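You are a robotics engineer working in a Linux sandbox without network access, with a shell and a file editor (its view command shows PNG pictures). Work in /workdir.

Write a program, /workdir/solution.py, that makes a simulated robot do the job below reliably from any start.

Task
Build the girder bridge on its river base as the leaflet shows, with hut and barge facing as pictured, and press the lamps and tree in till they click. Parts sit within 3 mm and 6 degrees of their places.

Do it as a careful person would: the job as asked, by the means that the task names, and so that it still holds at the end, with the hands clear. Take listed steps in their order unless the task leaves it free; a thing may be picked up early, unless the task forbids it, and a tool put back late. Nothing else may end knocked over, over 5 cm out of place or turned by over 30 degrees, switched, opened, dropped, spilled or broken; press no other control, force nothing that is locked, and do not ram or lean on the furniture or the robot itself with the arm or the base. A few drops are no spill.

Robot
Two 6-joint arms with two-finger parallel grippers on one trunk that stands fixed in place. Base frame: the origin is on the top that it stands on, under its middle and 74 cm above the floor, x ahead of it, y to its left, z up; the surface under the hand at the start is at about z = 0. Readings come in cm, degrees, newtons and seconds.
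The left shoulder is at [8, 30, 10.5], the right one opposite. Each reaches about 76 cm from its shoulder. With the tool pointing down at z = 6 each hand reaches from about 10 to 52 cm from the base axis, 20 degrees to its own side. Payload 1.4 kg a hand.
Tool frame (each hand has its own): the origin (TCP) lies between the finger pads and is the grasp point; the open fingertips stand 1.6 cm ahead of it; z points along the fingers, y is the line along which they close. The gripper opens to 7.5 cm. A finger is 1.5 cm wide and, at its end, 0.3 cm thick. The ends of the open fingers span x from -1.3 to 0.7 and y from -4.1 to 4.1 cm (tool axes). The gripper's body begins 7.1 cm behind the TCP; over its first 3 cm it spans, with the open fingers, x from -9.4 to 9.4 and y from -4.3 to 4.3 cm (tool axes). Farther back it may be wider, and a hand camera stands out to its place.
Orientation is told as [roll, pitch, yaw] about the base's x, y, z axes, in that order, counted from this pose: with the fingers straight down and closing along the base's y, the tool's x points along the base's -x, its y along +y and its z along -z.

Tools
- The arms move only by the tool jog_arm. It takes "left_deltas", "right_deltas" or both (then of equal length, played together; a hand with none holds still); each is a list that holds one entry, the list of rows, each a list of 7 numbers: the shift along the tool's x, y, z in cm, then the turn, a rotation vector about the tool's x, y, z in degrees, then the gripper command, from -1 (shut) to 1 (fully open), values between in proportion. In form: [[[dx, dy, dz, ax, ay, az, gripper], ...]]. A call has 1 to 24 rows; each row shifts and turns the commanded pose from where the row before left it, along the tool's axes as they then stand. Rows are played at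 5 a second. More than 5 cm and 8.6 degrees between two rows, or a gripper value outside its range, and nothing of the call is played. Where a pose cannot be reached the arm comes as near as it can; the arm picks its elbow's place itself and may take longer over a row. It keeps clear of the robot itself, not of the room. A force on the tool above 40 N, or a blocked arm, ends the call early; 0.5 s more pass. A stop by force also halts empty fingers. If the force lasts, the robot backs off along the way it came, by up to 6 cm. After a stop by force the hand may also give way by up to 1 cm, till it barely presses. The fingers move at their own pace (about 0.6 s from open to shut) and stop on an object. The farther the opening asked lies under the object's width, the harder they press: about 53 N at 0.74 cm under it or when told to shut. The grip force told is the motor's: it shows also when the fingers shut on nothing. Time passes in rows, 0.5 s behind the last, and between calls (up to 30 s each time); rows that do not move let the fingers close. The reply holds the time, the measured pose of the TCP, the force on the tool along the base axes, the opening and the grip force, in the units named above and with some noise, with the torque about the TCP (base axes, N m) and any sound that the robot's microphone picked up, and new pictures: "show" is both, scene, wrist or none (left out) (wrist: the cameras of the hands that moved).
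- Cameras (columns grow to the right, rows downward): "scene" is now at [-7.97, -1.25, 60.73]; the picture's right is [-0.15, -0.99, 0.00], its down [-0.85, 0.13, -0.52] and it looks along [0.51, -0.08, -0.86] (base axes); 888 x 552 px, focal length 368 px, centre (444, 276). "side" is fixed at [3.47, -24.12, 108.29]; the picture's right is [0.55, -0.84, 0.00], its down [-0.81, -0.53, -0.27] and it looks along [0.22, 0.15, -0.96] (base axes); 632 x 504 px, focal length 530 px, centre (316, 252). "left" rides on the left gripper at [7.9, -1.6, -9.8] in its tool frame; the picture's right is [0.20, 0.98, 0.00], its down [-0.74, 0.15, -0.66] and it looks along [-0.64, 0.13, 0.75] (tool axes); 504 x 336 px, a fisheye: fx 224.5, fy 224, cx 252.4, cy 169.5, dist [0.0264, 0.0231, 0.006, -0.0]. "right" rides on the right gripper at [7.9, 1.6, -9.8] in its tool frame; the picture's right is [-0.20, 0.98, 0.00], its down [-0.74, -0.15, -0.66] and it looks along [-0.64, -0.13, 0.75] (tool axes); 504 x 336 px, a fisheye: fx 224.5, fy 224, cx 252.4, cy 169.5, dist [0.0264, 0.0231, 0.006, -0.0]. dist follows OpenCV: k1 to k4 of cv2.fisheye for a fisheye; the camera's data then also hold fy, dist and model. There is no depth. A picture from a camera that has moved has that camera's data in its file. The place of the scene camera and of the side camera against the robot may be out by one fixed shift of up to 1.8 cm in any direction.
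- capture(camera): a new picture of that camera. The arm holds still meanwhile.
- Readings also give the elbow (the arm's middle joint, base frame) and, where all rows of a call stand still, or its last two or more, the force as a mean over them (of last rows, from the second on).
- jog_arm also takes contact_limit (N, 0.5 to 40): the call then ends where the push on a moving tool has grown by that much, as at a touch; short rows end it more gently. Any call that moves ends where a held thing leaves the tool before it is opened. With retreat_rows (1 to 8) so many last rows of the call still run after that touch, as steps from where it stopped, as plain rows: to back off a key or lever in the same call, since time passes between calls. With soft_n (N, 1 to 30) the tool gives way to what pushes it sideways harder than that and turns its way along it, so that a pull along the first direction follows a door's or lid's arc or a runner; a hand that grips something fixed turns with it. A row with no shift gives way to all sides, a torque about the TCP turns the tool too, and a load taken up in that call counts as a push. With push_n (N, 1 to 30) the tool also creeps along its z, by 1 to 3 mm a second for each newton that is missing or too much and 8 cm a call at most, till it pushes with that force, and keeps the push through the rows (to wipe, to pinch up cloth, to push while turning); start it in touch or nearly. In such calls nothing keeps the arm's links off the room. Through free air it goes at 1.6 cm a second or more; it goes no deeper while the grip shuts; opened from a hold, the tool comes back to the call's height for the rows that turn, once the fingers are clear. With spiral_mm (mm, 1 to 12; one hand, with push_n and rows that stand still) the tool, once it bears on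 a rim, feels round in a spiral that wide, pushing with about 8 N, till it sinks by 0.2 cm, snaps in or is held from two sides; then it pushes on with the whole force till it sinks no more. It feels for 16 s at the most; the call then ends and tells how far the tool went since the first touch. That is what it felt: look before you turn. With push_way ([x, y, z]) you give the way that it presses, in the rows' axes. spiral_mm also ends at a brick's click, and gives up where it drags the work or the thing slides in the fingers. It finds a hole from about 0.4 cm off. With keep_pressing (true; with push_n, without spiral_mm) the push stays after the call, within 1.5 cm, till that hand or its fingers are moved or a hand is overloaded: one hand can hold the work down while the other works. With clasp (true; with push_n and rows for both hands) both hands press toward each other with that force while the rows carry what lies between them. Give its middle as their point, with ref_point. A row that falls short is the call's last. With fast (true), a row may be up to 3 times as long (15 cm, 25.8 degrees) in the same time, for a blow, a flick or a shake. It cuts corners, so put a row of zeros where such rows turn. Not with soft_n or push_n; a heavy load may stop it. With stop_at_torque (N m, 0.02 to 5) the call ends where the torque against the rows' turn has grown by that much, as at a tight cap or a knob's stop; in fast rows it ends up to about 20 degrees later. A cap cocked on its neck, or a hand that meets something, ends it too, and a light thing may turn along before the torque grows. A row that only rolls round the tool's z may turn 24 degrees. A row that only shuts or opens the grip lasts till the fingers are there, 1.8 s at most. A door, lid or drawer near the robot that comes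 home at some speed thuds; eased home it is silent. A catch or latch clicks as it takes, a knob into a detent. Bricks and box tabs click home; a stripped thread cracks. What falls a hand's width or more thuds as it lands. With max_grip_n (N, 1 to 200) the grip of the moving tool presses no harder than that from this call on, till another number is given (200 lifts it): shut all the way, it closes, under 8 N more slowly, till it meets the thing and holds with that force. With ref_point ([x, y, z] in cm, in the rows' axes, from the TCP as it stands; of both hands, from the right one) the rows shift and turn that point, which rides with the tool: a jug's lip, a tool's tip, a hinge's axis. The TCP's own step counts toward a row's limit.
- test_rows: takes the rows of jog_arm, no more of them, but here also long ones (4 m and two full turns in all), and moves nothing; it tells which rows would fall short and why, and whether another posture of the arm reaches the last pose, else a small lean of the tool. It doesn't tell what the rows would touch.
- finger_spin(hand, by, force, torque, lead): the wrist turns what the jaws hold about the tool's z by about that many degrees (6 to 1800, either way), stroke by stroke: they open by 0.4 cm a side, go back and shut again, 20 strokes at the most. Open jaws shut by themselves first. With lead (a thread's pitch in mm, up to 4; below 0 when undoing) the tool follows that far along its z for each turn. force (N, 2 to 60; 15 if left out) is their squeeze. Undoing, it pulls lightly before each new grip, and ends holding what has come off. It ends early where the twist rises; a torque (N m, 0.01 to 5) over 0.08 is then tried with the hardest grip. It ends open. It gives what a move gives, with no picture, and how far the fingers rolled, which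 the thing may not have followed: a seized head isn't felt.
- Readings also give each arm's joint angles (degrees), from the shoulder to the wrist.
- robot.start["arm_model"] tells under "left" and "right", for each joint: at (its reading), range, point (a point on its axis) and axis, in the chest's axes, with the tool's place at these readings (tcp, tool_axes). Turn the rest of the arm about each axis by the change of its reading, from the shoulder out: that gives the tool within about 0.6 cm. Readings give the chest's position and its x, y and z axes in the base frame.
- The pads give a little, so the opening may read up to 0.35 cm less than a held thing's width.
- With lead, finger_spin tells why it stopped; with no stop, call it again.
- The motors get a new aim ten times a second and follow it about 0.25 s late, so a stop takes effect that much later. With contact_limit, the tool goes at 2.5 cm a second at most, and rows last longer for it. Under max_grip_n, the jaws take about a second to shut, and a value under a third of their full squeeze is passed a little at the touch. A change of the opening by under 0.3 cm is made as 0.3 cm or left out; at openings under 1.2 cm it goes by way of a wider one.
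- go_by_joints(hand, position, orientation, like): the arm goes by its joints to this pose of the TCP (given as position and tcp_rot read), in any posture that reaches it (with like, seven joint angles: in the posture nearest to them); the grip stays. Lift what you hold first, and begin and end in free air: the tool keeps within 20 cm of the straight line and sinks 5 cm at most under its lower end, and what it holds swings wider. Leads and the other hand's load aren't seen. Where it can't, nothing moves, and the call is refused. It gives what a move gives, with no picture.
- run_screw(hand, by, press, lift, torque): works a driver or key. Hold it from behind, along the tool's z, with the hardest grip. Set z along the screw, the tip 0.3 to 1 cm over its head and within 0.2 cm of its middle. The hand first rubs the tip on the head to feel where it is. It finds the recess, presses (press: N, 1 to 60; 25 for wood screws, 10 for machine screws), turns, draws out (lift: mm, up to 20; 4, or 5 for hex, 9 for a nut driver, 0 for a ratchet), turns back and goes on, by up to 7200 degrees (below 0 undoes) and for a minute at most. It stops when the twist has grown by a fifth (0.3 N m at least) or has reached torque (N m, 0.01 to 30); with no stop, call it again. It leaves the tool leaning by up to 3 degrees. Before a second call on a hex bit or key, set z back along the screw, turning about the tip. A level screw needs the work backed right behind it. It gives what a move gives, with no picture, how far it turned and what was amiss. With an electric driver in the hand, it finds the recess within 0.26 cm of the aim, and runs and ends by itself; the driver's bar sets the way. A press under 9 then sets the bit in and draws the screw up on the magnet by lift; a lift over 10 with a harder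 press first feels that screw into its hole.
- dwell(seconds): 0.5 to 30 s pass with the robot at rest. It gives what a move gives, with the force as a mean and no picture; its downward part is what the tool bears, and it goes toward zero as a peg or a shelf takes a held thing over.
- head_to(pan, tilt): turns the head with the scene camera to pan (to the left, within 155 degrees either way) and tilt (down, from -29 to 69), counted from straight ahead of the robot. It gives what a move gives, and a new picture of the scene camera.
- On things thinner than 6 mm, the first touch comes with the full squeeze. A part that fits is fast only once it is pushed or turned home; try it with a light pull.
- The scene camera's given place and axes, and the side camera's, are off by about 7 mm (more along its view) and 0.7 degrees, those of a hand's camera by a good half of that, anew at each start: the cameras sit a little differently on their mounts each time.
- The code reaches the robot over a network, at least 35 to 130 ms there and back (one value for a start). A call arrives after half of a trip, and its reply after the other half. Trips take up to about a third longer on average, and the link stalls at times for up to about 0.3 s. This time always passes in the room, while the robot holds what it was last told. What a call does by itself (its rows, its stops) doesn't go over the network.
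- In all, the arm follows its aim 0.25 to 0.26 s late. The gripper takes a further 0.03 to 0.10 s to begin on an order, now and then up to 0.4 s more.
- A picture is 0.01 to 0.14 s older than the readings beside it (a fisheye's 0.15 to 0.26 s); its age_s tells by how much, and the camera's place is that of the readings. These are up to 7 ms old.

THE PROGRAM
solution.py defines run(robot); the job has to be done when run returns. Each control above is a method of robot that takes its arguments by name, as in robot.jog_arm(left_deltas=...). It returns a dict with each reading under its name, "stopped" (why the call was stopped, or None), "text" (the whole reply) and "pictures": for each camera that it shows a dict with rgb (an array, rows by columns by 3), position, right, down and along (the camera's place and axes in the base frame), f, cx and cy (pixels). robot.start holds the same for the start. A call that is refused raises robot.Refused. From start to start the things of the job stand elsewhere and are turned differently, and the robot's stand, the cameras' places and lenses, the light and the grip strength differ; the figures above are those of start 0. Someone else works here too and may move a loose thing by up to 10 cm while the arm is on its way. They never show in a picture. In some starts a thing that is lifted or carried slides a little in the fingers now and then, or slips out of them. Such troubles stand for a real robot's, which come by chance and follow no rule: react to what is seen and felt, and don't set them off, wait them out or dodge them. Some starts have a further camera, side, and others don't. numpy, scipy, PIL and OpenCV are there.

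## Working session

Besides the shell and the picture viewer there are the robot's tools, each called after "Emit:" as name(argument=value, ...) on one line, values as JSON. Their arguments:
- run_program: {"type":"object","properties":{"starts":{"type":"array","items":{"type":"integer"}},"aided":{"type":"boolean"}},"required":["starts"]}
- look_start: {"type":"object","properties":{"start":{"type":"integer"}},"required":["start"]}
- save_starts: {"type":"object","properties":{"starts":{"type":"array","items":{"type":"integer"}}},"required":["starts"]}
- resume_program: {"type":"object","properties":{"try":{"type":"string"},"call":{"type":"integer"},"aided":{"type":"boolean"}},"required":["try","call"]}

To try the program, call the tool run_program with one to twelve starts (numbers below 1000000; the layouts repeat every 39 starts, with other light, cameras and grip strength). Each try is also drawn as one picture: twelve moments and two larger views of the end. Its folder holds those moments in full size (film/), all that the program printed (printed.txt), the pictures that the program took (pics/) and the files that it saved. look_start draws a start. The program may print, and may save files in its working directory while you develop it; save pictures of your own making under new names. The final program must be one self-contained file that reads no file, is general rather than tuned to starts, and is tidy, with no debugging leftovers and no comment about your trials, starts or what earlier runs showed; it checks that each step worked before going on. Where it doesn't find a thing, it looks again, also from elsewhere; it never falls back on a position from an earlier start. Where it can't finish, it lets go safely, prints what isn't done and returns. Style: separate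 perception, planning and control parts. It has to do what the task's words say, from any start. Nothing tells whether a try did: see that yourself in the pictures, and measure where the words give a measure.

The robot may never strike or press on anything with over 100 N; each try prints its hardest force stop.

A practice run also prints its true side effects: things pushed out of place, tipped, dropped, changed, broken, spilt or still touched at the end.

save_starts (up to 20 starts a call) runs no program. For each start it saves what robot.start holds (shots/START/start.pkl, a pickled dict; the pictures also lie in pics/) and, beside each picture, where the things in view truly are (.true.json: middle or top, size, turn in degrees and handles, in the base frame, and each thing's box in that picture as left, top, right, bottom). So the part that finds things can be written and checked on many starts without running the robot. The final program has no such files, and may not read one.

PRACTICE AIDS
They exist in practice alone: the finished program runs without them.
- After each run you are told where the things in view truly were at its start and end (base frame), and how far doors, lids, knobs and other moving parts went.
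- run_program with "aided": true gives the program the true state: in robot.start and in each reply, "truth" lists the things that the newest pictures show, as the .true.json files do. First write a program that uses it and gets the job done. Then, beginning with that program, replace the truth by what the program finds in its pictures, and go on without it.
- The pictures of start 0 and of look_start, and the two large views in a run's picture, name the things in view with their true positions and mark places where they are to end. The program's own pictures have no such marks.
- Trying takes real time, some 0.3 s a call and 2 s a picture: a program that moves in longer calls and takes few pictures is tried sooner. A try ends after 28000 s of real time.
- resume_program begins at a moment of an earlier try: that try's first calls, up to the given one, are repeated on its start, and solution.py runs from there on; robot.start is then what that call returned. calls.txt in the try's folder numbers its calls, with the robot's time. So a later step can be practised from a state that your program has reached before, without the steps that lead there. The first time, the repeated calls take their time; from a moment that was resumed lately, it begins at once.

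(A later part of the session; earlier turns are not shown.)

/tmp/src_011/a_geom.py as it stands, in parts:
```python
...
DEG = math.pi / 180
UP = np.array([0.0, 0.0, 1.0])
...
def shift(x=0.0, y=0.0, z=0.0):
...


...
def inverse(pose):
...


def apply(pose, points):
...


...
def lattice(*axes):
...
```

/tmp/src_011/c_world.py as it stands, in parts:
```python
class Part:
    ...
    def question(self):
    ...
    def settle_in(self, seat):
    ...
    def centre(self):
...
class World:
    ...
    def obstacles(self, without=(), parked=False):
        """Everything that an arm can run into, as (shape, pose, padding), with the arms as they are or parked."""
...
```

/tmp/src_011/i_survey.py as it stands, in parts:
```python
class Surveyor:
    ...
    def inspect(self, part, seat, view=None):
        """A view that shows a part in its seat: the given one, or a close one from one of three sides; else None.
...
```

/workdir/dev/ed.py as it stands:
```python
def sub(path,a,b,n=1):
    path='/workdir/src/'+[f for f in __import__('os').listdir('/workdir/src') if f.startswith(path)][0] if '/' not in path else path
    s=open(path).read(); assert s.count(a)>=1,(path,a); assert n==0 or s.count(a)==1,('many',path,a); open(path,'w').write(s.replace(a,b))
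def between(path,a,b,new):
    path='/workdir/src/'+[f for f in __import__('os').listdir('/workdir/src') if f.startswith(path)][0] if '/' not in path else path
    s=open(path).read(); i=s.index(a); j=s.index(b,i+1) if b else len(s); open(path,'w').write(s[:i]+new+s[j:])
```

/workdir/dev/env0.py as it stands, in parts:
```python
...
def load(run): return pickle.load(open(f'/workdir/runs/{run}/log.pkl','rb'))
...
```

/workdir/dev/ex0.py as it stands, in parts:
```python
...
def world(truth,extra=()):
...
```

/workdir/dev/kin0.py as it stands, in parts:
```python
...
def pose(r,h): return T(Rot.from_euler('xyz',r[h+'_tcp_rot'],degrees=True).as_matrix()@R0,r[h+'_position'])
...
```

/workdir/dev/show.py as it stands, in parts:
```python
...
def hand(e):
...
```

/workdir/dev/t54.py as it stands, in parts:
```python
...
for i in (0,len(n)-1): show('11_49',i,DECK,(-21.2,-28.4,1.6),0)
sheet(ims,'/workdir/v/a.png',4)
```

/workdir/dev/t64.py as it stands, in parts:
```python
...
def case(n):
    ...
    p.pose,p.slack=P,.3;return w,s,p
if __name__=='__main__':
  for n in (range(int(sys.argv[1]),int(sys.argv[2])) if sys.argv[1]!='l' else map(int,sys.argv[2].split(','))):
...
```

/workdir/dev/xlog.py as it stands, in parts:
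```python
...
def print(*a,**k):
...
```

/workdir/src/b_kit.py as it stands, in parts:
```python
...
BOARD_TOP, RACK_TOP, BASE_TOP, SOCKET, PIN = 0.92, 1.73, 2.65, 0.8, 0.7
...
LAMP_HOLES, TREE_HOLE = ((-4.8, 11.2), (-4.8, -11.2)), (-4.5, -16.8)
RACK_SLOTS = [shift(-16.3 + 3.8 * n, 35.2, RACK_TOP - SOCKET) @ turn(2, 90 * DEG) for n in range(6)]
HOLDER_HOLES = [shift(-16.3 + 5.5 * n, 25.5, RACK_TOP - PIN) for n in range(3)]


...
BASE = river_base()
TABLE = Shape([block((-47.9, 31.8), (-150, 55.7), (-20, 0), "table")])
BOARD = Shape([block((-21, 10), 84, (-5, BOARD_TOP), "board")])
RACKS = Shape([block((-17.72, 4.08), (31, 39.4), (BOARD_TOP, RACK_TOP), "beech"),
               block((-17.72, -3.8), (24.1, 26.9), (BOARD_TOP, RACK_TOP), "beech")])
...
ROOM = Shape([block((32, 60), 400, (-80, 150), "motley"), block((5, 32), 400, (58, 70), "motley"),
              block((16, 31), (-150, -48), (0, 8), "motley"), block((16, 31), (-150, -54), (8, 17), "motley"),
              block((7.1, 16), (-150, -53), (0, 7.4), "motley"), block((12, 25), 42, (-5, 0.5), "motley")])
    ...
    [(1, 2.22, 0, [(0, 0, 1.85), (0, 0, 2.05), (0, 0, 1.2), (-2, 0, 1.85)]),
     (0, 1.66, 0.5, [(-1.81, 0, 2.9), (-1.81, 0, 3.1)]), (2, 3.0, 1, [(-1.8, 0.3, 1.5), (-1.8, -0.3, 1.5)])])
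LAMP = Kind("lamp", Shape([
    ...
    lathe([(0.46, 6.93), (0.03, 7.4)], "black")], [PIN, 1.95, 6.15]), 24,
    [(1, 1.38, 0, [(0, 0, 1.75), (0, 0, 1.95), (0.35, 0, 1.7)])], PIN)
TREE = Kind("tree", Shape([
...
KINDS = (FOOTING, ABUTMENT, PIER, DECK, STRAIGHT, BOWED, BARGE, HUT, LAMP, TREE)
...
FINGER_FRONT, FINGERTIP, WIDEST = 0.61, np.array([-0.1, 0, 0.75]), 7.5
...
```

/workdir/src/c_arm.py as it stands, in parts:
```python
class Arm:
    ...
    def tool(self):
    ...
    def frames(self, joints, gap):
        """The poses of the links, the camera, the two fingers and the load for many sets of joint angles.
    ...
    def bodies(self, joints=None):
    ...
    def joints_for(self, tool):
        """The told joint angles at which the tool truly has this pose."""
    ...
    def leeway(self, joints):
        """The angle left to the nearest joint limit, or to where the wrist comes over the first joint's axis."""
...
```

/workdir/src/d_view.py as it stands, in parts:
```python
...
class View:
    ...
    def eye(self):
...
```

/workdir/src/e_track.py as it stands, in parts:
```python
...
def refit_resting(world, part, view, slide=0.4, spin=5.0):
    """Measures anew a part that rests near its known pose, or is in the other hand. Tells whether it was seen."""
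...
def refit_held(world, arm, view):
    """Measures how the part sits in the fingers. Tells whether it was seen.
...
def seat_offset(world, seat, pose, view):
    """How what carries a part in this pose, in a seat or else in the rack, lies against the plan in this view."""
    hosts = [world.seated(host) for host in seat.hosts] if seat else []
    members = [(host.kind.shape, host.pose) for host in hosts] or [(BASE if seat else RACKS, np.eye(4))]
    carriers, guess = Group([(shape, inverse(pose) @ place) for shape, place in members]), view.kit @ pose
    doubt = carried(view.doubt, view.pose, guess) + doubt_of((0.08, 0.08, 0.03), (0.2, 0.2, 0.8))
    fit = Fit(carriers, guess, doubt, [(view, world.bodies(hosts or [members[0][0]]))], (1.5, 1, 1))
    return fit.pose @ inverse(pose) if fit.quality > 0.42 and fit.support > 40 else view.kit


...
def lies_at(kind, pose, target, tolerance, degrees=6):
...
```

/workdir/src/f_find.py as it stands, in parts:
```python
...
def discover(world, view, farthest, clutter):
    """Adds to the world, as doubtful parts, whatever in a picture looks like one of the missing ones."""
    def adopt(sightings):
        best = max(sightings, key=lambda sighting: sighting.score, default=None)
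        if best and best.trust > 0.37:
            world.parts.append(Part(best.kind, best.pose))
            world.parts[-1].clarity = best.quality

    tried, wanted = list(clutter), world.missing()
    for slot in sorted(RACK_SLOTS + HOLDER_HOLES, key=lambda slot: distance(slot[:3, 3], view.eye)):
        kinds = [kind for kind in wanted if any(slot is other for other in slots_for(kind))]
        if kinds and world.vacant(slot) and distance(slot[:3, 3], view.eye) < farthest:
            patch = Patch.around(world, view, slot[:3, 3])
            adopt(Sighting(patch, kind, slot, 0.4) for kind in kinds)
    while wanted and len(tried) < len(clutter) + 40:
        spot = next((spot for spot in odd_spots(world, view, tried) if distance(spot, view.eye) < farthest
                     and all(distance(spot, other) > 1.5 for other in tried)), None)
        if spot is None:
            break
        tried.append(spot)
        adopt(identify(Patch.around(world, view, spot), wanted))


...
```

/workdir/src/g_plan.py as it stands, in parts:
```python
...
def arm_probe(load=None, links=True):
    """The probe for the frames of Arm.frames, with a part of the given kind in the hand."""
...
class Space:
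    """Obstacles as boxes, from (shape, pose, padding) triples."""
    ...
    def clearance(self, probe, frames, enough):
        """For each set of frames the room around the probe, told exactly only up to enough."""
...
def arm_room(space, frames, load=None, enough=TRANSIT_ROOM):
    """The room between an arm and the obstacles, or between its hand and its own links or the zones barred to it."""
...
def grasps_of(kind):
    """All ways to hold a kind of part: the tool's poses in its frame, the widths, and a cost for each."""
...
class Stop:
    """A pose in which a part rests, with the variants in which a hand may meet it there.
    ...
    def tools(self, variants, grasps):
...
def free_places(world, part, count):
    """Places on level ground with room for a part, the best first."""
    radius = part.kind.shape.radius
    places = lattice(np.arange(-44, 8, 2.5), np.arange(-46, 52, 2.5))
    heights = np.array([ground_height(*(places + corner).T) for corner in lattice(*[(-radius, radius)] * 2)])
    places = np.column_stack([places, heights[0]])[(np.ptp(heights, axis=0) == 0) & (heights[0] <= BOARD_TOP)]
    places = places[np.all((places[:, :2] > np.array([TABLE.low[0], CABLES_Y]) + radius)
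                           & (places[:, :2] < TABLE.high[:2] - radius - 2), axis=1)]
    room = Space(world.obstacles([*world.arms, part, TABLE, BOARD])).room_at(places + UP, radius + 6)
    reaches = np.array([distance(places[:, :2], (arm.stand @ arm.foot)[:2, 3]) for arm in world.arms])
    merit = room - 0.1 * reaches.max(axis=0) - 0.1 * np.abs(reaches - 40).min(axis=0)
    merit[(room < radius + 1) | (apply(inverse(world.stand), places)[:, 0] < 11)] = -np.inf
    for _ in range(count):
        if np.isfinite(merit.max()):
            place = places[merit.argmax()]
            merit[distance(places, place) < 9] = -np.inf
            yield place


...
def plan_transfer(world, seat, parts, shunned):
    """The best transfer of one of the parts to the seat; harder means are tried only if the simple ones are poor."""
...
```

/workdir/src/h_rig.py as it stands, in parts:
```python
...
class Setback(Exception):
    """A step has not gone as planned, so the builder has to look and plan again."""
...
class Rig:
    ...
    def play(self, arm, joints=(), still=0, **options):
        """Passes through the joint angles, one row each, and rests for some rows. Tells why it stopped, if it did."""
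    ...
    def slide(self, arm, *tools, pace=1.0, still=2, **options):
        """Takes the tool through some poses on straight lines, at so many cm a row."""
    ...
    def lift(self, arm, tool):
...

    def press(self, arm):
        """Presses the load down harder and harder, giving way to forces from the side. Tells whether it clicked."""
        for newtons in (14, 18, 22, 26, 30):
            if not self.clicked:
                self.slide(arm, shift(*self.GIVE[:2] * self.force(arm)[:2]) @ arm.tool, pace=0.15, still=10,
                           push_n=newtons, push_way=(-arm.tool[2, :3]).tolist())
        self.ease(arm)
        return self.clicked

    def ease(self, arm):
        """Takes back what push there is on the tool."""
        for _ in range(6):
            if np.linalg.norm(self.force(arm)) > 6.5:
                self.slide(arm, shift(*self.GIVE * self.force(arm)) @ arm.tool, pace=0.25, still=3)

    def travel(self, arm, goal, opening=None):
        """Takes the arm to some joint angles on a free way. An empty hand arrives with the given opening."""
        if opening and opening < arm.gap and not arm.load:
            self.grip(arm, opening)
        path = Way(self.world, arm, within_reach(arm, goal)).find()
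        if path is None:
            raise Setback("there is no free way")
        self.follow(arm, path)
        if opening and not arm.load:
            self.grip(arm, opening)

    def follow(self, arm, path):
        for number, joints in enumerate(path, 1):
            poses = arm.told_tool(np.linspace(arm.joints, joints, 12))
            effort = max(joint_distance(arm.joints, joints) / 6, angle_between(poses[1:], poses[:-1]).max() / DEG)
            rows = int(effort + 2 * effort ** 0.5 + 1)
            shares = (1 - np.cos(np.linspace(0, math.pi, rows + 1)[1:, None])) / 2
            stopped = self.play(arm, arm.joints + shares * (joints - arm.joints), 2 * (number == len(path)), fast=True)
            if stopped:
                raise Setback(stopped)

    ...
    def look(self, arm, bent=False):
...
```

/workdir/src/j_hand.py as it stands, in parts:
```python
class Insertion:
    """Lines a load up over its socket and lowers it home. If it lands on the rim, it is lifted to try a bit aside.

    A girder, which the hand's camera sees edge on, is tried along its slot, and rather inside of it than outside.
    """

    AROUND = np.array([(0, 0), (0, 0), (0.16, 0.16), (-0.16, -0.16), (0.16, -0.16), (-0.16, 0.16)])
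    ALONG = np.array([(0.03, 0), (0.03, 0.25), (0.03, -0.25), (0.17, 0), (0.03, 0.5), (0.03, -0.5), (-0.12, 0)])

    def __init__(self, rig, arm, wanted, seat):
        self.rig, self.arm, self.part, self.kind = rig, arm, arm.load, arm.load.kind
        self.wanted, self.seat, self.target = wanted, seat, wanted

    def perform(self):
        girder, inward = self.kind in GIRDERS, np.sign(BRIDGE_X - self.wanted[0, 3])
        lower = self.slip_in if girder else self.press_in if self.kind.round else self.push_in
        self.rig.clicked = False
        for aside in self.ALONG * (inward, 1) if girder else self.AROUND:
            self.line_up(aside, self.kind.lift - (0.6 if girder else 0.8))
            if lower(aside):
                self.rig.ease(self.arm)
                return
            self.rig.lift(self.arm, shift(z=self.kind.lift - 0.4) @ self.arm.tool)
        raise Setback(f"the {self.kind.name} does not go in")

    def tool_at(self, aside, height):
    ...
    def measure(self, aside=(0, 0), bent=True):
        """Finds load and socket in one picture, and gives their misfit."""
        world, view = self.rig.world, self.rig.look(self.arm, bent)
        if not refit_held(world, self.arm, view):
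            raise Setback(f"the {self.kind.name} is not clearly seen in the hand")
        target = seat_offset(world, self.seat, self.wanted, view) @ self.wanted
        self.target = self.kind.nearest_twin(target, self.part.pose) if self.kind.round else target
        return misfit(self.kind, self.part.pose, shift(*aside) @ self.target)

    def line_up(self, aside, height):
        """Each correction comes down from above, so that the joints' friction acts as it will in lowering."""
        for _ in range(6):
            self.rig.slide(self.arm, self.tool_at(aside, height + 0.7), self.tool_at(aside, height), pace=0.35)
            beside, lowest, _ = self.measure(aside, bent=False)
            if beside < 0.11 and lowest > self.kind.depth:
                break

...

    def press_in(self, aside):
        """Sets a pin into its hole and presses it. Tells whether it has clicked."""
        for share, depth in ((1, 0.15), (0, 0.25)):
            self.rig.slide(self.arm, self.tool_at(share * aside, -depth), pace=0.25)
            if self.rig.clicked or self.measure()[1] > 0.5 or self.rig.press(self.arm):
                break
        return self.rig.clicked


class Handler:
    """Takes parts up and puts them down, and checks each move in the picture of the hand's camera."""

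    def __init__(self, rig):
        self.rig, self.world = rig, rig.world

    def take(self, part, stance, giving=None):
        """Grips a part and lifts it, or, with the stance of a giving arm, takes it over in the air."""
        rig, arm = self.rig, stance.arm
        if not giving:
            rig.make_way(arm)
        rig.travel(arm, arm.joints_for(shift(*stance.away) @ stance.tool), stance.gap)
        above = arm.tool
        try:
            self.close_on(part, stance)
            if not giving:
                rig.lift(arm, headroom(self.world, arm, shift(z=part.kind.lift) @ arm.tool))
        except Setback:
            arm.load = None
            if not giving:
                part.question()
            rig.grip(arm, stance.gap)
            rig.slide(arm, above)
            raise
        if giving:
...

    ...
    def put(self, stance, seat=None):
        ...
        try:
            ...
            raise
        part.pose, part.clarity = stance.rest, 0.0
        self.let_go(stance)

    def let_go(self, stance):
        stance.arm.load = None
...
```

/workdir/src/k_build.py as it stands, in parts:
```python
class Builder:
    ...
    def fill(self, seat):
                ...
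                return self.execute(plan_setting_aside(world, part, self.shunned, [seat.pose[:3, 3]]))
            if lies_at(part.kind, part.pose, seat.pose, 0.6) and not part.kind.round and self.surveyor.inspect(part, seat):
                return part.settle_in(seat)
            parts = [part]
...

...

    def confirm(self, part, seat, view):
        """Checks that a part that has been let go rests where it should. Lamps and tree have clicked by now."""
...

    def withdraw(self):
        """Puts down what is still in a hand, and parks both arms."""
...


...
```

```bash
cd /workdir; n=$(grep -n "PLAN left lamp" runs/012_start92/log.txt | head -1 | cut -d: -f1); sed -n "$n,\$p" runs/012_start92/log.txt | grep -v "fit \(land\|group\)\|picture" | sed 's/  */ /g' | cut -c1-150 | sed -n 18,75p
```

```text
 fit lamp q0.49 n56/0.58 [-0.04 -0.62 -2.8 -0.47 0.85 -0. ]
 fit lamp q0.49 n56/0.59 [-0. -0.59 -2.98 -0.48 0.88 -0. ]
 fit lamp q0.49 n56/0.58 [ 0.01 -0.59 -3.02 -0.48 0.89 -0. ]
 fit lamp q0.49 n56/0.59 [ 0.14 -0.53 -3.63 -0.5 1.02 -0. ]
 fit lamp q0.49 n56/0.59 [ 0.15 -0.53 -3.65 -0.5 1.02 -0. ]
 fit lamp q0.49 n56/0.59 [ 0.14 -0.53 -3.62 -0.5 1.02 -0. ]
 fit lamp q0.49 n56/0.59 [ 0.13 -0.53 -3.59 -0.5 1.02 -0. ]
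 fit lamp q0.49 n56/0.59 [ 0.13 -0.53 -3.6 -0.5 1.02 -0. ]
 fit lamp q0.49 n56/0.59 [-0.03 -0.65 -2.89 -0.52 0.87 -0.04]
 fit lamp q0.49 n56/0.59 [-0.03 -0.65 -2.89 -0.52 0.87 -0.04]
 fit lamp q0.49 n56/0.58 [-0.02 -0.65 -2.93 -0.52 0.88 -0.04]
 1089.6 l 9 fast miss [-0.4 0.76 -0.53] F [-3. 3. -3.] gap 1.25
 1092.7 l 10 fast miss [ 0.18 -0.66 0.35] F [-1. 3. -1.] gap 1.25
 fit lamp q0.46 n55/0.58 [-0.42 -0.74 -0.72 -0.31 0.37 -0. ]
 1096.7 l 13 miss [-1.66 2.82 -1.16] F [ 0. -1. 0.] gap 1.25
 fit lamp q0.38 n55/0.47 [-0.48 -0.78 -0.52 -0.31 0.4 -0. ]
 fit lamp q0.38 n55/0.47 [-0.11 -0.7 -2. -0.41 0.68 -0. ]
 fit lamp q0.38 n55/0.47 [-0.1 -0.69 -2.03 -0.41 0.68 -0. ]
 fit lamp q0.38 n56/0.47 [-0.13 -0.7 -1.94 -0.4 0.68 -0. ]
 fit lamp q0.38 n56/0.46 [-0.11 -0.68 -1.97 -0.39 0.68 -0. ]
 misfit [ 2.53 11.32 11.35] [-2.53 0.24 11.34] [-0.29 -0.28 0. ]
 1099.4 l 5 miss [-1.16 1.53 -1.7 ] F [ 0. -1. 1.] gap 1.25
 fit lamp q0.39 n55/0.52 [-0.36 -0.67 -0.56 -0.23 0.29 -0. ]
 fit lamp q0.40 n55/0.52 [ 0.04 -0.56 -2.29 -0.34 0.64 -0. ]
 fit lamp q0.40 n55/0.52 [ 0.04 -0.58 -2.29 -0.36 0.64 -0. ]
 fit lamp q0.40 n56/0.52 [ 0.05 -0.56 -2.33 -0.35 0.65 -0. ]
 fit lamp q0.40 n56/0.52 [ 0.05 -0.56 -2.33 -0.36 0.66 -0. ]
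 misfit [ 0.12 11.29 11.3 ] [-0.04 -0.12 11.3 ] [-0.03 -0.19 0. ]
 1102.3 l 6 miss [-0.05 2.29 2.3 ] F [-0. 0. 1.] gap 1.25
 fit lamp q0.30 n56/0.46 [-0.08 -0.41 -0.17 0.09 -0.05 -0. ]
 fit lamp q0.30 n56/0.44 [ 0.07 -0.35 -1.03 0.04 0.15 -0. ]
 fit lamp q0.30 n56/0.44 [ 0.07 -0.35 -1.03 0.03 0.15 -0. ]
 fit lamp q0.30 n56/0.44 [ 0.1 -0.34 -1.16 0.03 0.18 -0. ]
 fit lamp q0.30 n56/0.44 [ 0.1 -0.33 -1.16 0.03 0.18 -0. ]
 fit lamp q0.30 n56/0.43 [ 0.22 -0.26 -1.82 0.02 0.33 -0. ]
 fit lamp q0.30 n56/0.43 [ 0.2 -0.27 -1.72 0.02 0.3 -0. ]
 fit lamp q0.30 n56/0.43 [ 0.23 -0.27 -1.81 0.01 0.33 -0. ]
 fit lamp q0.30 n56/0.43 [ 0.23 -0.26 -1.84 0.01 0.33 -0. ]
 fit lamp q0.30 n56/0.43 [ 0.21 -0.27 -1.74 0.02 0.31 -0. ]
 fit lamp q0.30 n56/0.44 [ 0.07 -0.37 -0.96 0.03 0.13 -0.03]
 fit lamp q0.30 n56/0.44 [ 0.07 -0.36 -0.97 0.03 0.13 -0.03]
 fit lamp q0.30 n56/0.44 [ 0.06 -0.36 -0.97 0.04 0.14 -0.03]
 misfit [0.34 1.05 1.08] [-0.04 -0.34 1.06] [ 0.35 -0.24 -0. ]
 1106.0 l 1 push_n push_way miss [-0.68 2.55 -5.12] F [-5. -3. 14.] gap 1.25
 1109.1 l 2 push_n push_way miss [ 1.72 1.13 -0.97] F [-7. -2. 18.] gap 1.25
 1112.3 l 3 push_n push_way miss [ 2.59 1.16 -0.84] F [-8. -2. 22.] gap 1.25
 1115.6 l 3 push_n push_way miss [ 2.41 2.18 -2.26] F [-8. -3. 26.] gap 1.25 NOTE heard: snap
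 1117.6 l 4 miss [ 3.73 -0.58 -4.62] F [-5. 1. 17.] gap 1.25
 1119.5 l 3 miss [ 2.05 -0.73 -3.49] F [-2. 0. 11.] gap 1.24 NOTE heard: pop
 1121.1 l 2 miss [ 0.72 -0.3 -2.66] F [-1. 0. 9.] gap 1.25
 1122.7 l 2 miss [ 0.13 -0.12 -2.19] F [-0. 1. 7.] gap 1.25
 1124.2 l 1 miss [-0.85 -1.13 -1.42] F [ 2. -2. 6.] gap 1.25
 1125.6 l 2 miss [-2.21 1.3 -0.67] F [ 1. -2. 8.] gap 1.25
 fit lamp q0.24 n41/0.30 [ 2.76 0.29 0.57 0.58 -4.28 0. ]
 fit lamp q0.26 n40/0.30 [ 2.7 0.21 1.6 0.68 -4.64 0. ]
 fit lamp q0.26 n39/0.29 [ 2.73 0.22 1.63 0.72 -4.79 0. ]
 fit lamp q0.22 n37/0.33 [ 3.47 0.19 0.68 0.84 -5.78 0.01]
 fit lamp q0.27 n38/0.30 [ 2.92 0.2 1.29 0.67 -4.84 0. ]
```

```bash
cd /workdir; for d in 011_start44 011_start49 012_start48 012_start50 012_start57 012_start88; do echo "== $d"; n=$(grep -n "SETBACK.*left the fingers" runs/$d/log.txt | head -1 | cut -d: -f1); head -$n runs/$d/log.txt | grep "^PLAN" | tail -1 | cut -c1-120; head -$n runs/$d/log.txt | grep "^   [0-9]" | tail -4 | sed 's/  */ /g; s/miss \[[^]]*\]//' | cut -c1-170;  sed -n "$n,\$p" runs/$d/log.txt | grep "^PLAN" | head -1 | cut -c1-120; done
```

```text
== 011_start44
PLAN right abutment abutment [  9.4 -26.6   5.3] t0 7.5 r(t30 w4.4) r(t30 w4.4) l(t20 w4.4) l(t20 w4.4) t=585
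 639.4 l 0 miss F [ 0. -1. 1.] gap 5.76
 642.3 l 8  F [-1. -0. 1.] gap 5.76
 643.7 l 0 miss F [ 0. -0. 1.] gap 4.37
 647.1 l 12 contact_limit  F [ 0. 0. -3.] gap 4.37
PLAN right abutment abutment [-19.3 -22.4   3.8] t90 4.1 r(t50 w4.4) r(t40 w4.4) t=687
== 011_start49
PLAN left footing footing [-14.4 -18.9   2.1] t1 2.1 l(t11 w3.0) l(t10 w3.0) t=275
 290.0 l 29 fast  F [-1. 3. -1.] gap 4.4
 292.1 l 4  F [ 0. -1. 1.] gap 4.4
 294.1 l 0 miss F [ 2. -4. 3.] gap 2.94
 296.4 l 7 contact_limit  F [-3. 5. -2.] gap 2.94
PLAN left footing footing [-22.8 -46.5   1.6] t3 6.6 r(t3 w3.0) r(t0 w3.0) l(t0 w5.6) l(t0 w5.6) t=332
== 012_start48
PLAN right pier pier [-24.5 -16.2   1.5] t83 17.0 r(t27 w4.2) r(t27 w4.2) r(t33 w5.0) r(t50 w5.0) r(t10 w2.8) r(t10 w2.8
 407.3 r 4  F [-1. -0. 1.] gap 4.19
 408.6 r 1  F [ 2. -1. 0.] gap 4.19
 409.8 r 0 miss F [-1. 1. 0.] gap 2.7
 412.9 r 11 contact_limit  F [-0. 1. -1.] gap 2.7
PLAN left deck deck [-22.5 -30.7   1.3] t7 4.5 r(t23 w5.8) r(t30 w5.8) t=486
== 012_start50
PLAN tree tree [-23.7  43.4   4.2] t0 1.6 l(t30 w3.2) l(t30 w3.2) t=1270
 1286.9 l 9  F [-0. 1. 1.] gap 4.63
 1288.3 l 1  F [-1. 0. -1.] gap 4.63
 1290.0 l 0 miss F [-0. 0. -0.] gap 2.79
 1293.1 l 11 contact_limit  F [ 0. 0. -1.] gap 2.77
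PLAN tree tree [-16.8  34.6   2.7] t102 10.3 l(t52 w3.2) l(t50 w3.2) t=1326
== 012_start57
PLAN left deck deck [-19.8 -15.4   1.6] t1 2.7 r(t30 w5.8) r(t30 w5.8) t=465
 474.8 r 0 miss F [-1. 1. -0.] gap 7.2
 477.5 r 7  F [-0. -0. 1.] gap 7.2
 478.9 r 1  F [-2. -4. 5.] gap 7.2
 480.1 r 0 miss F [ 0. -2. 2.] gap 5.73
PLAN left deck deck [-31.9  11.4   0.7] t0 4.1 r(t10 w5.8) r(t10 w5.8) t=492
== 012_start88
PLAN None deck [-21.  -28.8   7.4] t8 5.5 held r(t1 w5.9) t=404
 396.7 r 5  F [-0. 1. 2.] gap 7.18
 398.8 r 0 miss F [-2. 0. 1.] gap 5.7
 402.2 r 12 contact_limit  F [-1. -0. -2.] gap 5.7
 404.5 r 0 miss F [-0. -0. -1.] gap 5.7
PLAN right footing footing [-22.9 -46.4   1.3] t0 2.1 r(t10 w3.0) r(t10 w3.0) t=474
```

```bash
cd /workdir; cp -r src /workdir/dev/src_012; grep -n "slots_for\|HOLDER_HOLES" src/*.py | cut -c1-200; cd dev; cat > e1.py <<'EOF'
from ed import *
between('h_','    def press(self, arm):','    def travel(','''    def press(self, arm):
        """Presses the load down harder and harder, until it clicks or the push goes astray, and eases off again."""
        for newtons in (15, 22, 29):
            self.play(arm, still=10, push_n=newtons, push_way=(-arm.tool[2, :3]).tolist())
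            if self.clicked or np.linalg.norm(self.force(arm)[:2]) > 9:
                break
        self.ease(arm, UP)

    def ease(self, arm, axes=1):
        """Takes back what push there is on the tool, along all axes or only some."""
        for _ in range(6):
            force = axes * self.force(arm)
            if np.linalg.norm(force) > 6.5:
                self.slide(arm, shift(*self.GIVE * force) @ arm.tool, pace=0.25, still=3)

''')
sub('h_','''            rows = int(effort + 2 * effort ** 0.5 + 1)
''','''            rows = int((1.7 if arm.load else 1) * (effort + 2 * effort ** 0.5) + 1)
''')
sub('j_','''    ALONG = np.array([(0.03, 0), (0.03, 0.25), (0.03, -0.25), (0.17, 0), (0.03, 0.5), (0.03, -0.5), (-0.12, 0)])
''','''    ALONG = np.array([(0.03, 0), (0.06, 0), (0.03, 0.12), (0.03, -0.12), (0.14, 0), (0.03, 0.28), (0.03, -0.28),
                      (-0.08, 0)])
''')
sub('j_','self.line_up(aside, self.kind.lift - (0.6 if girder else 0.8))','self.line_up(aside, self.kind.lift - 0.8, 0.085 if girder else 0.11)')
sub('j_','def line_up(self, aside, height):','def line_up(self, aside, height, tolerance):')
sub('j_','if beside < 0.11 and lowest','if beside < tolerance and lowest')
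sub('j_','''        if not refit_held(world, self.arm, view):
''','''        if not refit_held(world, self.arm, view) and not bent:
''')
between('j_','    def press_in(','class Handler','''    def press_in(self, aside):
        """Sets a pin into its hole and presses it. Tells whether it is in the hole, with a click or without."""
        self.rig.slide(self.arm, self.tool_at(aside, -0.15), pace=0.25)
        if not self.rig.clicked and self.measure()[1] > 0.5:
            return False
        self.rig.press(self.arm)
        return self.rig.clicked or self.measure()[1] < 0.6


''')
sub('j_','''    def take(self, part, stance, giving=None):
        """Grips a part and lifts it, or, with the stance of a giving arm, takes it over in the air."""
''','''    def take(self, part, stance, giving=None, lifting=True):
        """Grips a part and lifts it, or, with the stance of a giving arm, takes it over in the air."""
''')
sub('j_','''            if not giving:
                rig.lift(''','''            if lifting and not giving:
                rig.lift(''')
sub('j_','''        part.pose, part.clarity = stance.rest, 0.0
        self.let_go(stance)

''','''        self.leave(stance)

    def press_home(self, part, stance):
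        """Presses anew a part that stands in its hole. It is not drawn out, as the river base might come along."""
        self.take(part, stance, lifting=False)
        self.rig.press(stance.arm)
        self.leave(stance)

    def leave(self, stance):
        stance.arm.load.pose, stance.arm.load.clarity = stance.rest, 0.0
        self.let_go(stance)

''')
sub('k_','''            if lies_at(part.kind, part.pose, seat.pose, 0.6) and not part.kind.round and self.surveyor.inspect(part, seat):
''','''            if part.kind.round and lies_at(part.kind, part.pose, seat.pose, 0.9, 14):
                return self.press_home(part, seat)
            if lies_at(part.kind, part.pose, seat.pose, 0.6) and self.surveyor.inspect(part, seat):
''')
between('k_','    def confirm(','    def withdraw(','''    def press_home(self, part, seat):
        part.pose = seat.pose
        transfer = plan_transfer(self.world, seat, [part], self.shunned)
        if not transfer:
            raise Setback("there is no way to press the part home")
        stance = transfer.chain[0]
        self.shunned.append((stance.arm, stance.tool))
        self.handler.press_home(part, stance)
        self.confirm(part, seat, self.rig.look(stance.arm))

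    def confirm(self, part, seat, view):
        """Checks that a part that has been let go rests where it should. Lamps and tree must also have clicked."""
        if seat and (self.rig.clicked if part.kind.round else self.surveyor.inspect(part, seat, view)):
            part.settle_in(seat)
        elif (seat and not part.kind.round) or not refit_resting(self.world, part, view):
            part.question()
            raise Setback(f"the {part.kind.name} does not rest where it was put")

''')
sub('b_','''HOLDER_HOLES = [shift(-16.3 + 5.5 * n, 25.5, RACK_TOP - PIN) for n in range(3)]
''','''HOLES = ([shift(-16.3 + 5.5 * n, 25.5, RACK_TOP - PIN) for n in range(3)]
         + [shift(*hole, BASE_TOP - PIN) for hole in (*LAMP_HOLES, TREE_HOLE)])
''')
sub('e_','HOLDER_HOLES','HOLES')
sub('e_','''    members = [(host.kind.shape, host.pose) for host in hosts] or [(BASE if seat else RACKS, np.eye(4))]
''','''    ground = BASE if pose[1, 3] < BASE.high[1] else RACKS
    members = [(host.kind.shape, host.pose) for host in hosts] or [(ground, np.eye(4))]
''')
sub('e_','How what carries a part in this pose, in a seat or else in the rack, lies','How what carries a part in this pose, in a seat, slot or hole, lies')
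sub('g_','''    merit[(room < radius + 1) | (apply(inverse(world.stand), places)[:, 0] < 11)] = -np.inf
''','''    ahead, aside, _ = apply(inverse(world.stand), places).T
    merit[(room < radius + 1) | (ahead < 11) | (np.hypot(ahead, aside) < 17)] = -np.inf
''')
sub('b_','''     (0, 1.66, 0.5, [(-1.81, 0, 2.9), (-1.81, 0, 3.1)]), (2,''','''     (0, 1.66, 0.5, [(-1.81, 0, 2.9), (-1.81, 0, 3.1)]), (1, 1.62, 1, [(-1.81, 0, 2.9), (-1.81, 0, 3.2)]),
     (2,''')
EOF
python e1.py; python t62.py
```

```text
src/b_kit.py:30:HOLDER_HOLES = [shift(-16.3 + 5.5 * n, 25.5, RACK_TOP - PIN) for n in range(3)]
src/e_track.py:79:def slots_for(kind):
src/e_track.py:80:    return RACK_SLOTS if kind in GIRDERS else HOLDER_HOLES if kind.round else []
src/e_track.py:86:    for slot in slots_for(kind):
src/f_find.py:197:    for slot in sorted(RACK_SLOTS + HOLDER_HOLES, key=lambda slot: distance(slot[:3, 3], view.eye)):
src/f_find.py:198:        kinds = [kind for kind in wanted if any(slot is other for other in slots_for(kind))]
src/f_find.py:228:    guesses = [(kind, slot) for kind in kinds for slot in slots_for(kind)
left 657 69.47198960145657 0.1987503370821075
  lee 4.7 room 0.74 t52 [28.7 65.9 36.2 27.9 11.8  1. ] 4 [-1.8  0.   3.2] []
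  lee 0.6 room -0.21 t52 [25.2 70.  32.1 27.5  9.  38.7] 5 [0.  0.  1.9] ['TABLE']
  lee 0.1 room -0.01 t52 [25.2 70.1 31.6 28.   9.  38.7] 5 [0. 0. 2.] ['TABLE']
  lee 9.2 room -0.25 t52 [28.8 65.2 40.7 24.1 11.9  1.1] 4 [-2.   0.   1.9] ['BOARD']
  lee 3.2 room -0.49 t51 [29.2 67.8 34.7 31.3 22.6 42.4] 2 [-2.   0.   1.9] ['BOARD']
  lee 17.5 room -0.58 t52 [26.  61.4 49.  19.3  9.7 39.2] 5 [-2.   0.   1.9] ['BOARD']
right 1337 57.25511882215502 -22.401136938719066
  lee 14.5 room -0.54 t22 [-6.7 56.2 46.  52.4 -4.6 32. ] 5 [0.3 0.  2.3] ['LEAFLET']
  lee -2.2 room -0.64 t22 [-5.6 65.1 29.3 60.1 -4.2 13.1] 3 [0. 0. 1.] ['TABLE']
  lee 2.2 room -0.86 t19 [-3.2 61.8 33.7 62.   7.2 35.4] 2 [0.3 0.  2.3] ['LEAFLET']
```

```bash
cd /workdir; sed -n 100,254p src/f_find.py
```

```text
    """A part's colour, times the share of each pixel that it covers, and that share."""
    fine = cv2.resize(points, None, fx=2, fy=2)
    _, owner, paint, normal = cast([(kind.shape, pose)], eye, unit(fine - eye).reshape(-1, 3))
    image = np.column_stack([shade(paint, normal[:, 2]), np.ones(len(paint))]) * (owner == 0)[:, None]
    return cv2.resize(image.reshape(*fine.shape[:2], 4).astype(np.float32), points.shape[1::-1])


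def pattern(image, ground):
    """What a portrait would add to a patch with this ground."""
    return detail(tones(image[..., :3] + (1 - image[..., 3:]) * ground) - tones(ground))


@functools.lru_cache(50)
def gallery(kind, elevation, remoteness):
    """Portraits of a kind of part in all its resting poses, seen along x from above."""
    half = int(kind.shape.radius * Patch.SCALE) + 3
    steps, eye = np.arange(-half, half + 1) / Patch.SCALE, apply(turn(1, elevation), (-remoteness, 0, 0))
    points, poses = apply(facing(eye, np.zeros(3)), grid(steps, steps, 0)), []
    for rest in kind.rests:
        turns = len(kind.symmetries) if abs(rest[2, 2]) > 0.99 else 1
        poses += list(turn(2, np.arange(0, 360 / turns, 15) * DEG) @ frame(rest[:3, :3]) @ shift(*-kind.shape.centre))
    return np.array(poses), np.array([portrait(kind, pose, eye, points) for pose in poses], np.float16)


def landed(kind, pose, eye, point):
    """The resting pose of a part that is turned like this and whose centre lies on the ray through a point."""
    for height in (BASE_TOP, BOARD_TOP, 0):
        rise = height + apply(pose, kind.shape.centre)[2] - apply(pose, kind.shape.points)[:, 2].min()
        centre = eye + (point - eye) * (rise - eye[2]) / (point[2] - eye[2])
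        if ground_height(*centre[:2]) >= height:
            break
    pose = kind.settled(shift(*centre - apply(pose, kind.shape.centre)) @ pose)
    centre = apply(pose, kind.shape.centre)
    return shift(*eye + (point - eye) * (centre[2] - eye[2]) / (point[2] - eye[2]) - centre) @ pose


def odd_spots(world, view, tried):
    """Places, the most striking first, where the picture shows something that is neither known nor tried."""
    rows, columns = np.arange(TABLE.low[0] + 2, TABLE.high[0] - 1, 0.4), np.arange(CABLES_Y - 10, TABLE.high[1], 0.4)
    patch = Patch(world, view, grid(rows, columns, 1.5))
    oddness = np.minimum(np.linalg.norm(patch.excess, axis=2), 0.4) ** 2
    for spot in tried:
        oddness[distance(patch.points, spot) < 2.4] = 0
    strength = cv2.GaussianBlur(oddness, (0, 0), 4.5)
    peaks = (strength == cv2.dilate(strength, np.ones((11, 11)))) & (strength > 0.008)
    return patch.points[peaks][np.argsort(-strength[peaks])]


def door_agreement(patch, pose):
    """1, or less if the hut's long wall that faces the camera shows a door where this pose has none, or the reverse."""
    eye = apply(inverse(pose), patch.view.eye)
    wall = pose if eye[1] < 0 else pose @ turn(2, math.pi)
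    points = apply(wall, [(x, -1.25, z) for x, z in ((-0.75, 1.4), (-0.75, 1.9), (0.2, 1.35), (0.9, 1.3))])
    rays, pixels = points - patch.view.eye, patch.view.project(points)
    clear = cast(patch.bodies + [(HUT.shape, pose)], patch.view.eye, unit(rays))[0] * np.linalg.norm(rays, axis=1) < 1
    if abs(unit(eye)[1]) < 0.35 or np.linalg.norm(eye) > 36 or not np.all(clear & patch.view.covers(pixels)):
        return 1.0
    door, planks = patch.view.sample(pixels[None]).reshape(2, -1).mean(axis=1)
    return np.interp(door / (planks + 1), (0.5, 0.85), (1, 0.7) if eye[1] < 0 else (0.7, 1))


class Sighting:
    """A guess at a resting part, fitted to a picture. trust is how true it looks, score how much it explains."""

    def __init__(self, patch, kind, guess, freedom=1.0):
        doubt = carried(doubt_of((0.35, 0.35, 0.15), (3.5, 3.5, 6)), shift(*apply(guess, kind.shape.centre)), guess)
        fit = fit_part(kind, guess, doubt * freedom ** 2, patch.view, patch.bodies, most=160)
        amount, likeness = patch.likeness(kind, fit.pose)
        self.kind, self.pose, self.quality, self.likeness = kind, fit.pose, fit.quality, likeness
        on_table = np.all(np.abs(apply(fit.pose, kind.mass_centre) - TABLE.centre)[:2] < (TABLE.high - TABLE.centre)[:2])
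        self.trust = fit.quality ** 0.65 * max(likeness, 0) ** 0.35 * min(fit.support / 16, 1) * on_table
        usualness = 1 if guess[2, 2] > 0.8 else 0.92 if guess[2, 2] > -0.8 else 0.8
        self.score = amount * self.trust * fit.support ** 0.2 * usualness
        if kind is HUT:
            self.score *= door_agreement(patch, fit.pose)

    def agrees_with(self, other):
        return self.kind is other.kind and angle_between(self.kind.nearest_twin(self.pose, other.pose), other.pose) < 30 * DEG


def identify(patch, kinds):
    """Sightings of what may lie on the ground in the middle of a patch."""
    guesses = [guess for kind in kinds for guess in patch.guesses(kind, max(4, 8 // len(kinds)))]
    guesses.sort(key=lambda guess: -guess[0])
    return [Sighting(patch, kind, landed(kind, pose, patch.view.eye, point))
            for score, kind, pose, point in guesses[:8] if score > max(0.75 * guesses[0][0], 2)]


def discover(world, view, farthest, clutter):
    """Adds to the world, as doubtful parts, whatever in a picture looks like one of the missing ones."""
    def adopt(sightings):
        best = max(sightings, key=lambda sighting: sighting.score, default=None)
        if best and best.trust > 0.37:
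            world.parts.append(Part(best.kind, best.pose))
            world.parts[-1].clarity = best.quality

    tried, wanted = list(clutter), world.missing()
    for slot in sorted(RACK_SLOTS + HOLDER_HOLES, key=lambda slot: distance(slot[:3, 3], view.eye)):
        kinds = [kind for kind in wanted if any(slot is other for other in slots_for(kind))]
        if kinds and world.vacant(slot) and distance(slot[:3, 3], view.eye) < farthest:
            patch = Patch.around(world, view, slot[:3, 3])
            adopt(Sighting(patch, kind, slot, 0.4) for kind in kinds)
    while wanted and len(tried) < len(clutter) + 40:
        spot = next((spot for spot in odd_spots(world, view, tried) if distance(spot, view.eye) < farthest
                     and all(distance(spot, other) > 1.5 for other in tried)), None)
        if spot is None:
            break
        tried.append(spot)
        adopt(identify(Patch.around(world, view, spot), wanted))


def visible_share(world, part, view):
    """How much of a part lies in the picture and is not hidden."""
    points = apply(part.pose, skin(part.kind.shape, 2.0))
    clear = cast(world.bodies([part]), view.eye, unit(points - view.eye))[0] * (distance(points, view.eye) - 1.3) < 1
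    return np.mean(clear & view.covers(view.project(points), 12))


def appraise(world, part, view):
    """Weighs all that a doubtful part may be, by this close view and the earlier ones, and takes the likeliest.

    Gives how far that is to be trusted, and by what factor it beats anything else.
    """
    part.views.append(view)
    kinds = world.missing()
    phantoms = [other for other in world.doubtful()
                if other.clarity < 0.4 or distance(other.centre[:2], part.centre[:2]) < 3]
    patches = [Patch.around(world, seen, part.centre, phantoms) for seen in part.views]
    guesses = [(kind, slot) for kind in kinds for slot in slots_for(kind)
               if distance(slot[:2, 3], part.centre[:2]) < 3.5 and world.vacant(slot, [part])]
    guesses += [(part.kind, part.pose)] * (part.kind in kinds)
    sightings = identify(patches[-1], kinds) + [Sighting(patches[-1], *guess) for guess in guesses]
    if not sightings:
        return 0.0, 1.0
    first = max(sightings, key=lambda sighting: sighting.score)
    sightings.append(Sighting(patches[-1], first.kind, first.kind.reversed(first.pose)))
    rivals = []
    for sighting in sorted(sightings, key=lambda sighting: -sighting.score):
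        if not any(sighting.agrees_with(rival[0]) for rival in rivals):
            rivals.append([sighting] + [Sighting(patch, sighting.kind, sighting.pose) for patch in patches[:-1]])
    scores = np.array([[sighting.score for sighting in rival] for rival in rivals]).sum(axis=1)
    best = rivals[scores.argmax()]
    clearest = max(best, key=lambda sighting: sighting.trust)
    part.kind, part.pose = clearest.kind, clearest.pose
    return np.mean([sighting.trust for sighting in best]), scores.max() / max(0.1, *np.sort(scores)[:-1], 0)


def audit(world, view):
    """Puts in doubt the loose parts that the head's camera no longer sees where they were."""
    for part in world.loose():
        if visible_share(world, part, view) > 0.6:
            fit = fit_part(part.kind, part.pose, doubt_of(0.25, 2), view, world.bodies([part]), most=120)
            if fit.quality < min(0.6 * part.clarity, part.clarity - 0.15):
                part.question()
            part.clarity = fit.quality
```

```bash
cd /workdir/dev; cat > e1.py <<'EOF'
from ed import *
sub('b_','''HOLES = ([shift(-16.3 + 5.5 * n, 25.5, RACK_TOP - PIN) for n in range(3)]
         + [shift(*hole, BASE_TOP - PIN) for hole in (*LAMP_HOLES, TREE_HOLE)])
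''','''HOLDER_HOLES = [shift(-16.3 + 5.5 * n, 25.5, RACK_TOP - PIN) for n in range(3)]
BASE_HOLES = [shift(*hole, BASE_TOP - PIN) for hole in (*LAMP_HOLES, TREE_HOLE)]
''')
sub('e_','else HOLES if','else HOLDER_HOLES + BASE_HOLES if')
sub('b_','''[(0, 0, 1.75), (0, 0, 1.95), (0.35, 0, 1.7)])], PIN)''','''[(0, 0, 1.75), (0, 0, 1.95), (0.35, 0, 1.7), (0.55, 0, 1.4)]),
     (1, 0.85, 3, [(0.2, 0, 6.8), (0.55, 0, 6.8)])], PIN)''')
EOF
python e1.py; cat par.sh; (timeout 500 python t64.py l 17,18,37,38,57,58 > /tmp/a.txt & timeout 500 python t64.py l 77,78,97,98,117,118 > /tmp/b.txt; wait); cat /tmp/a.txt /tmp/b.txt
```

```text
#!/bin/bash
# par.sh script args... : runs each arg separately, two at a time
s=$1; shift; printf '%s\n' "$@" | xargs -P2 -n1 python $s
17 lamp -18,17 t92 16/2* 11s
18 lamp -5,-5 t98 8/1 2s
37 lamp -14,17 t92 12/1 3s
38 lamp -8,29 t92 10/2* 8s
57 lamp -4,23 t83 FAIL! 16s
58 lamp -15,-11 t92 12/1 4s
77 lamp -13,23 t102 FAIL! 16s
78 lamp -6,-14 t92 8/1 1s
97 lamp -14,15 t92 12/1 3s
98 lamp -10,14 t92 12/1 2s
117 lamp -18,29 t92 FAIL! 10s
118 lamp -12,24 t102 10/2* 8s
```

```bash
cd /workdir/dev; cat > t65.py <<'EOF'
"""why a drop case fails + top view"""
from t64 import *
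np.set_printoptions(precision=1)
def name_of(w,o):
    return [n for n in 'LEAFLET TABLE ROOM BOARD BASE RACKS'.split() if globals()[n] is o[0]]+[k.name for k in KINDS if k.shape is o[0]]
def why(w,p,n=2):
  g=Stop(p.kind,p.pose,skew=True);G,W,C=grasps_of(p.kind)
  for a in w.arms:
    sp=Space(w.obstacles([a,p],parked=True));I=lattice(range(len(g.rests)),range(len(G))).astype(int);T=g.tools(I[:,0],G[I[:,1]])
    J=a.joints_for(T);lee=a.leeway(J)/DEG;ok=np.flatnonzero((lee>-8)&(T[:,2,2]<-.3))
    if not len(ok): continue
    F=a.frames(J[ok],W[I[ok,1]]+g.spares[I[ok,0]]);room=np.concatenate([arm_room(sp,F[i:i+200]) for i in range(0,len(F),200)])
    for k in np.argsort(-np.minimum(lee[ok]-1.5,room*6))[:n]:
        i=ok[k];ob=min(w.obstacles([a,p],parked=True),key=lambda o:Space([o]).clearance(arm_probe(),F[[k]],2)[0])
        print(' ',a.hand[0],'n%d lee %.1f room %.2f t%.0f'%(((lee[ok]>1.5)&(room>.03)).sum(),lee[i],room[k],np.degrees(np.arccos(-T[i,2,2]))),apply(G[I[i,1]],FINGERTIP),*name_of(w,ob))
def top(w,p,s=9,R=13):
    im=np.full((2*R*s,2*R*s,3),255,np.uint8);c=p.centre[:2]
    for S,P in w.bodies(w.arms):
        E=apply(P,S.edges)[...,:2]-c;E=(R-E[...,::-1])*s
        cv2.polylines(im,list(E.round().astype(np.int32)),False,(0,0,255) if P is p.pose else (90,90,90),1,cv2.LINE_AA)
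    return im
if __name__=='__main__':
  ims=[]
  for n in map(int,sys.argv[1].split(',')):
    w,s,p=case(n);im=top(w,p);cv2.putText(im,str(n),(4,16),0,.6,(255,0,0),2);ims.append(im)
    if len(sys.argv)>2: print(n,p.kind.name,p.centre,p.pose[2,:3]);why(w,p,int(sys.argv[2]))
  while len(ims)%5: ims.append(ims[0]*0+255)
  cv2.imwrite('/workdir/v/a.png',np.vstack([np.hstack(ims[i:i+5]) for i in range(0,len(ims),5)]))
EOF
python t65.py 57,77,117,19,39,119,75,10,32,33,49,50,51,52,53,54,69,70,91,94 1
```

```text
57 lamp [-4.1 22.7  2.8] [ 1.  -0.1  0.1]
  l n21 lee 21.8 room 0.47 t7 [0.6 0.  1.4] RACKS
77 lamp [-12.8  22.7   2. ] [ 0.9 -0.3 -0.2]
  l n14 lee 8.5 room 0.19 t2 [0.5 0.  6.8] BOARD
117 lamp [-18.4  28.9   1.5] [ 1.  0. -0.]
  l n0 lee 26.9 room -0.02 t15 [0.6 0.  1.4] BOARD
  r n0 lee 18.4 room -0.22 t51 [0.6 0.  1.4] BOARD
19 tree [ 7.6 10.6  4. ] [ 1.  -0.1 -0.3]
  l n0 lee 12.7 room -0.44 t5 [0.  0.  1.4] deck
39 tree [-2.3 -5.   4. ] [ 1.   0.  -0.2]
  l n0 lee 69.4 room -0.23 t48 [0. 0. 3.] deck
  r n0 lee 6.7 room -0.38 t30 [0. 0. 3.] barge
119 tree [18.  26.6  1.3] [ 1.   0.  -0.2]
  l n0 lee 9.8 room -0.09 t28 [0. 0. 3.] LEAFLET
75 barge [ 6.8 23.1  2. ] [0. 1. 0.]
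  l n0 lee 7.7 room -0.39 t0 [-1.8  0.3  1.5] BASE
10 straight girder [-4.4 13.9  4.2] [ 0.  0. -1.]
  l n15 lee 43.3 room 0.36 t15 [4.2 0.  2.2] BASE
32 straight girder [-0.8 28.4  1.7] [-0.1  1.   0.1]
  l n7 lee 30.0 room 0.30 t9 [-2.5  0.6  1.5] RACKS
  r n0 lee -0.4 room -0.01 t46 [-2.5  0.6  1.5] BOARD
33 bowed girder [-6.4 25.   2.3] [-0.1 -1.  -0. ]
  l n6 lee 24.4 room 0.12 t22 [0.  0.6 2.1] lamp
  r n1 lee 52.3 room 0.05 t52 [0.  0.6 2.1] lamp
49 straight girder [-2.4 14.7  3. ] [0. 1. 0.]
  l n0 lee 36.7 room -0.40 t20 [2.5 0.6 1.5] deck
50 straight girder [-0.6 22.6  2.9] [ 0.1 -0.  -1. ]
  l n23 lee 32.2 room 0.33 t28 [2.  0.  2.2] BOARD
51 straight girder [-1.5 26.   2.4] [ 0.  0. -1.]
  l n0 lee 30.8 room -0.00 t0 [4.2 0.  2.2] BOARD
52 straight girder [ 4.6 -0.9  4.2] [ 0.  0. -1.]
  l n0 lee 6.3 room -0.42 t32 [4.2 0.  2.2] deck
  r n0 lee 23.3 room -0.24 t20 [4.2 0.  2.2] deck
53 bowed girder [-4.2 12.1  3. ] [ 0. -1.  0.]
  l n0 lee 44.8 room -0.10 t30 [0.  0.6 2.1] BASE
54 bowed girder [-1.9 29.2  1.8] [-0.1 -1.   0.1]
  l n2 lee 26.7 room 0.16 t8 [0.  0.6 2.1] BOARD
69 straight girder [ 5.1 13.2  4.2] [ 0.  0. -1.]
  l n0 lee 28.5 room -0.39 t50 [4.2 0.  2.2] deck
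70 straight girder [-9.  35.7  2.1] [0. 1. 0.]
  l n0 lee 6.1 room -0.13 t0 [2.5 0.6 1.5] straight girder
  r n0 lee 31.9 room -0.38 t50 [-2.5  0.6  1.5] bowed girder
91 straight girder [-0.9 -8.7  3. ] [0. 1. 0.]
  l n0 lee 27.6 room -0.11 t50 [-2.5  0.6  1.5] BASE
  r n1 lee 3.1 room 0.04 t32 [-2.5  0.6  1.5] BASE
94 bowed girder [-7.1  2.3  3. ] [ 0. -1.  0.]
  l n10 lee 38.5 room 0.45 t30 [0.  0.6 2.1] BASE
```

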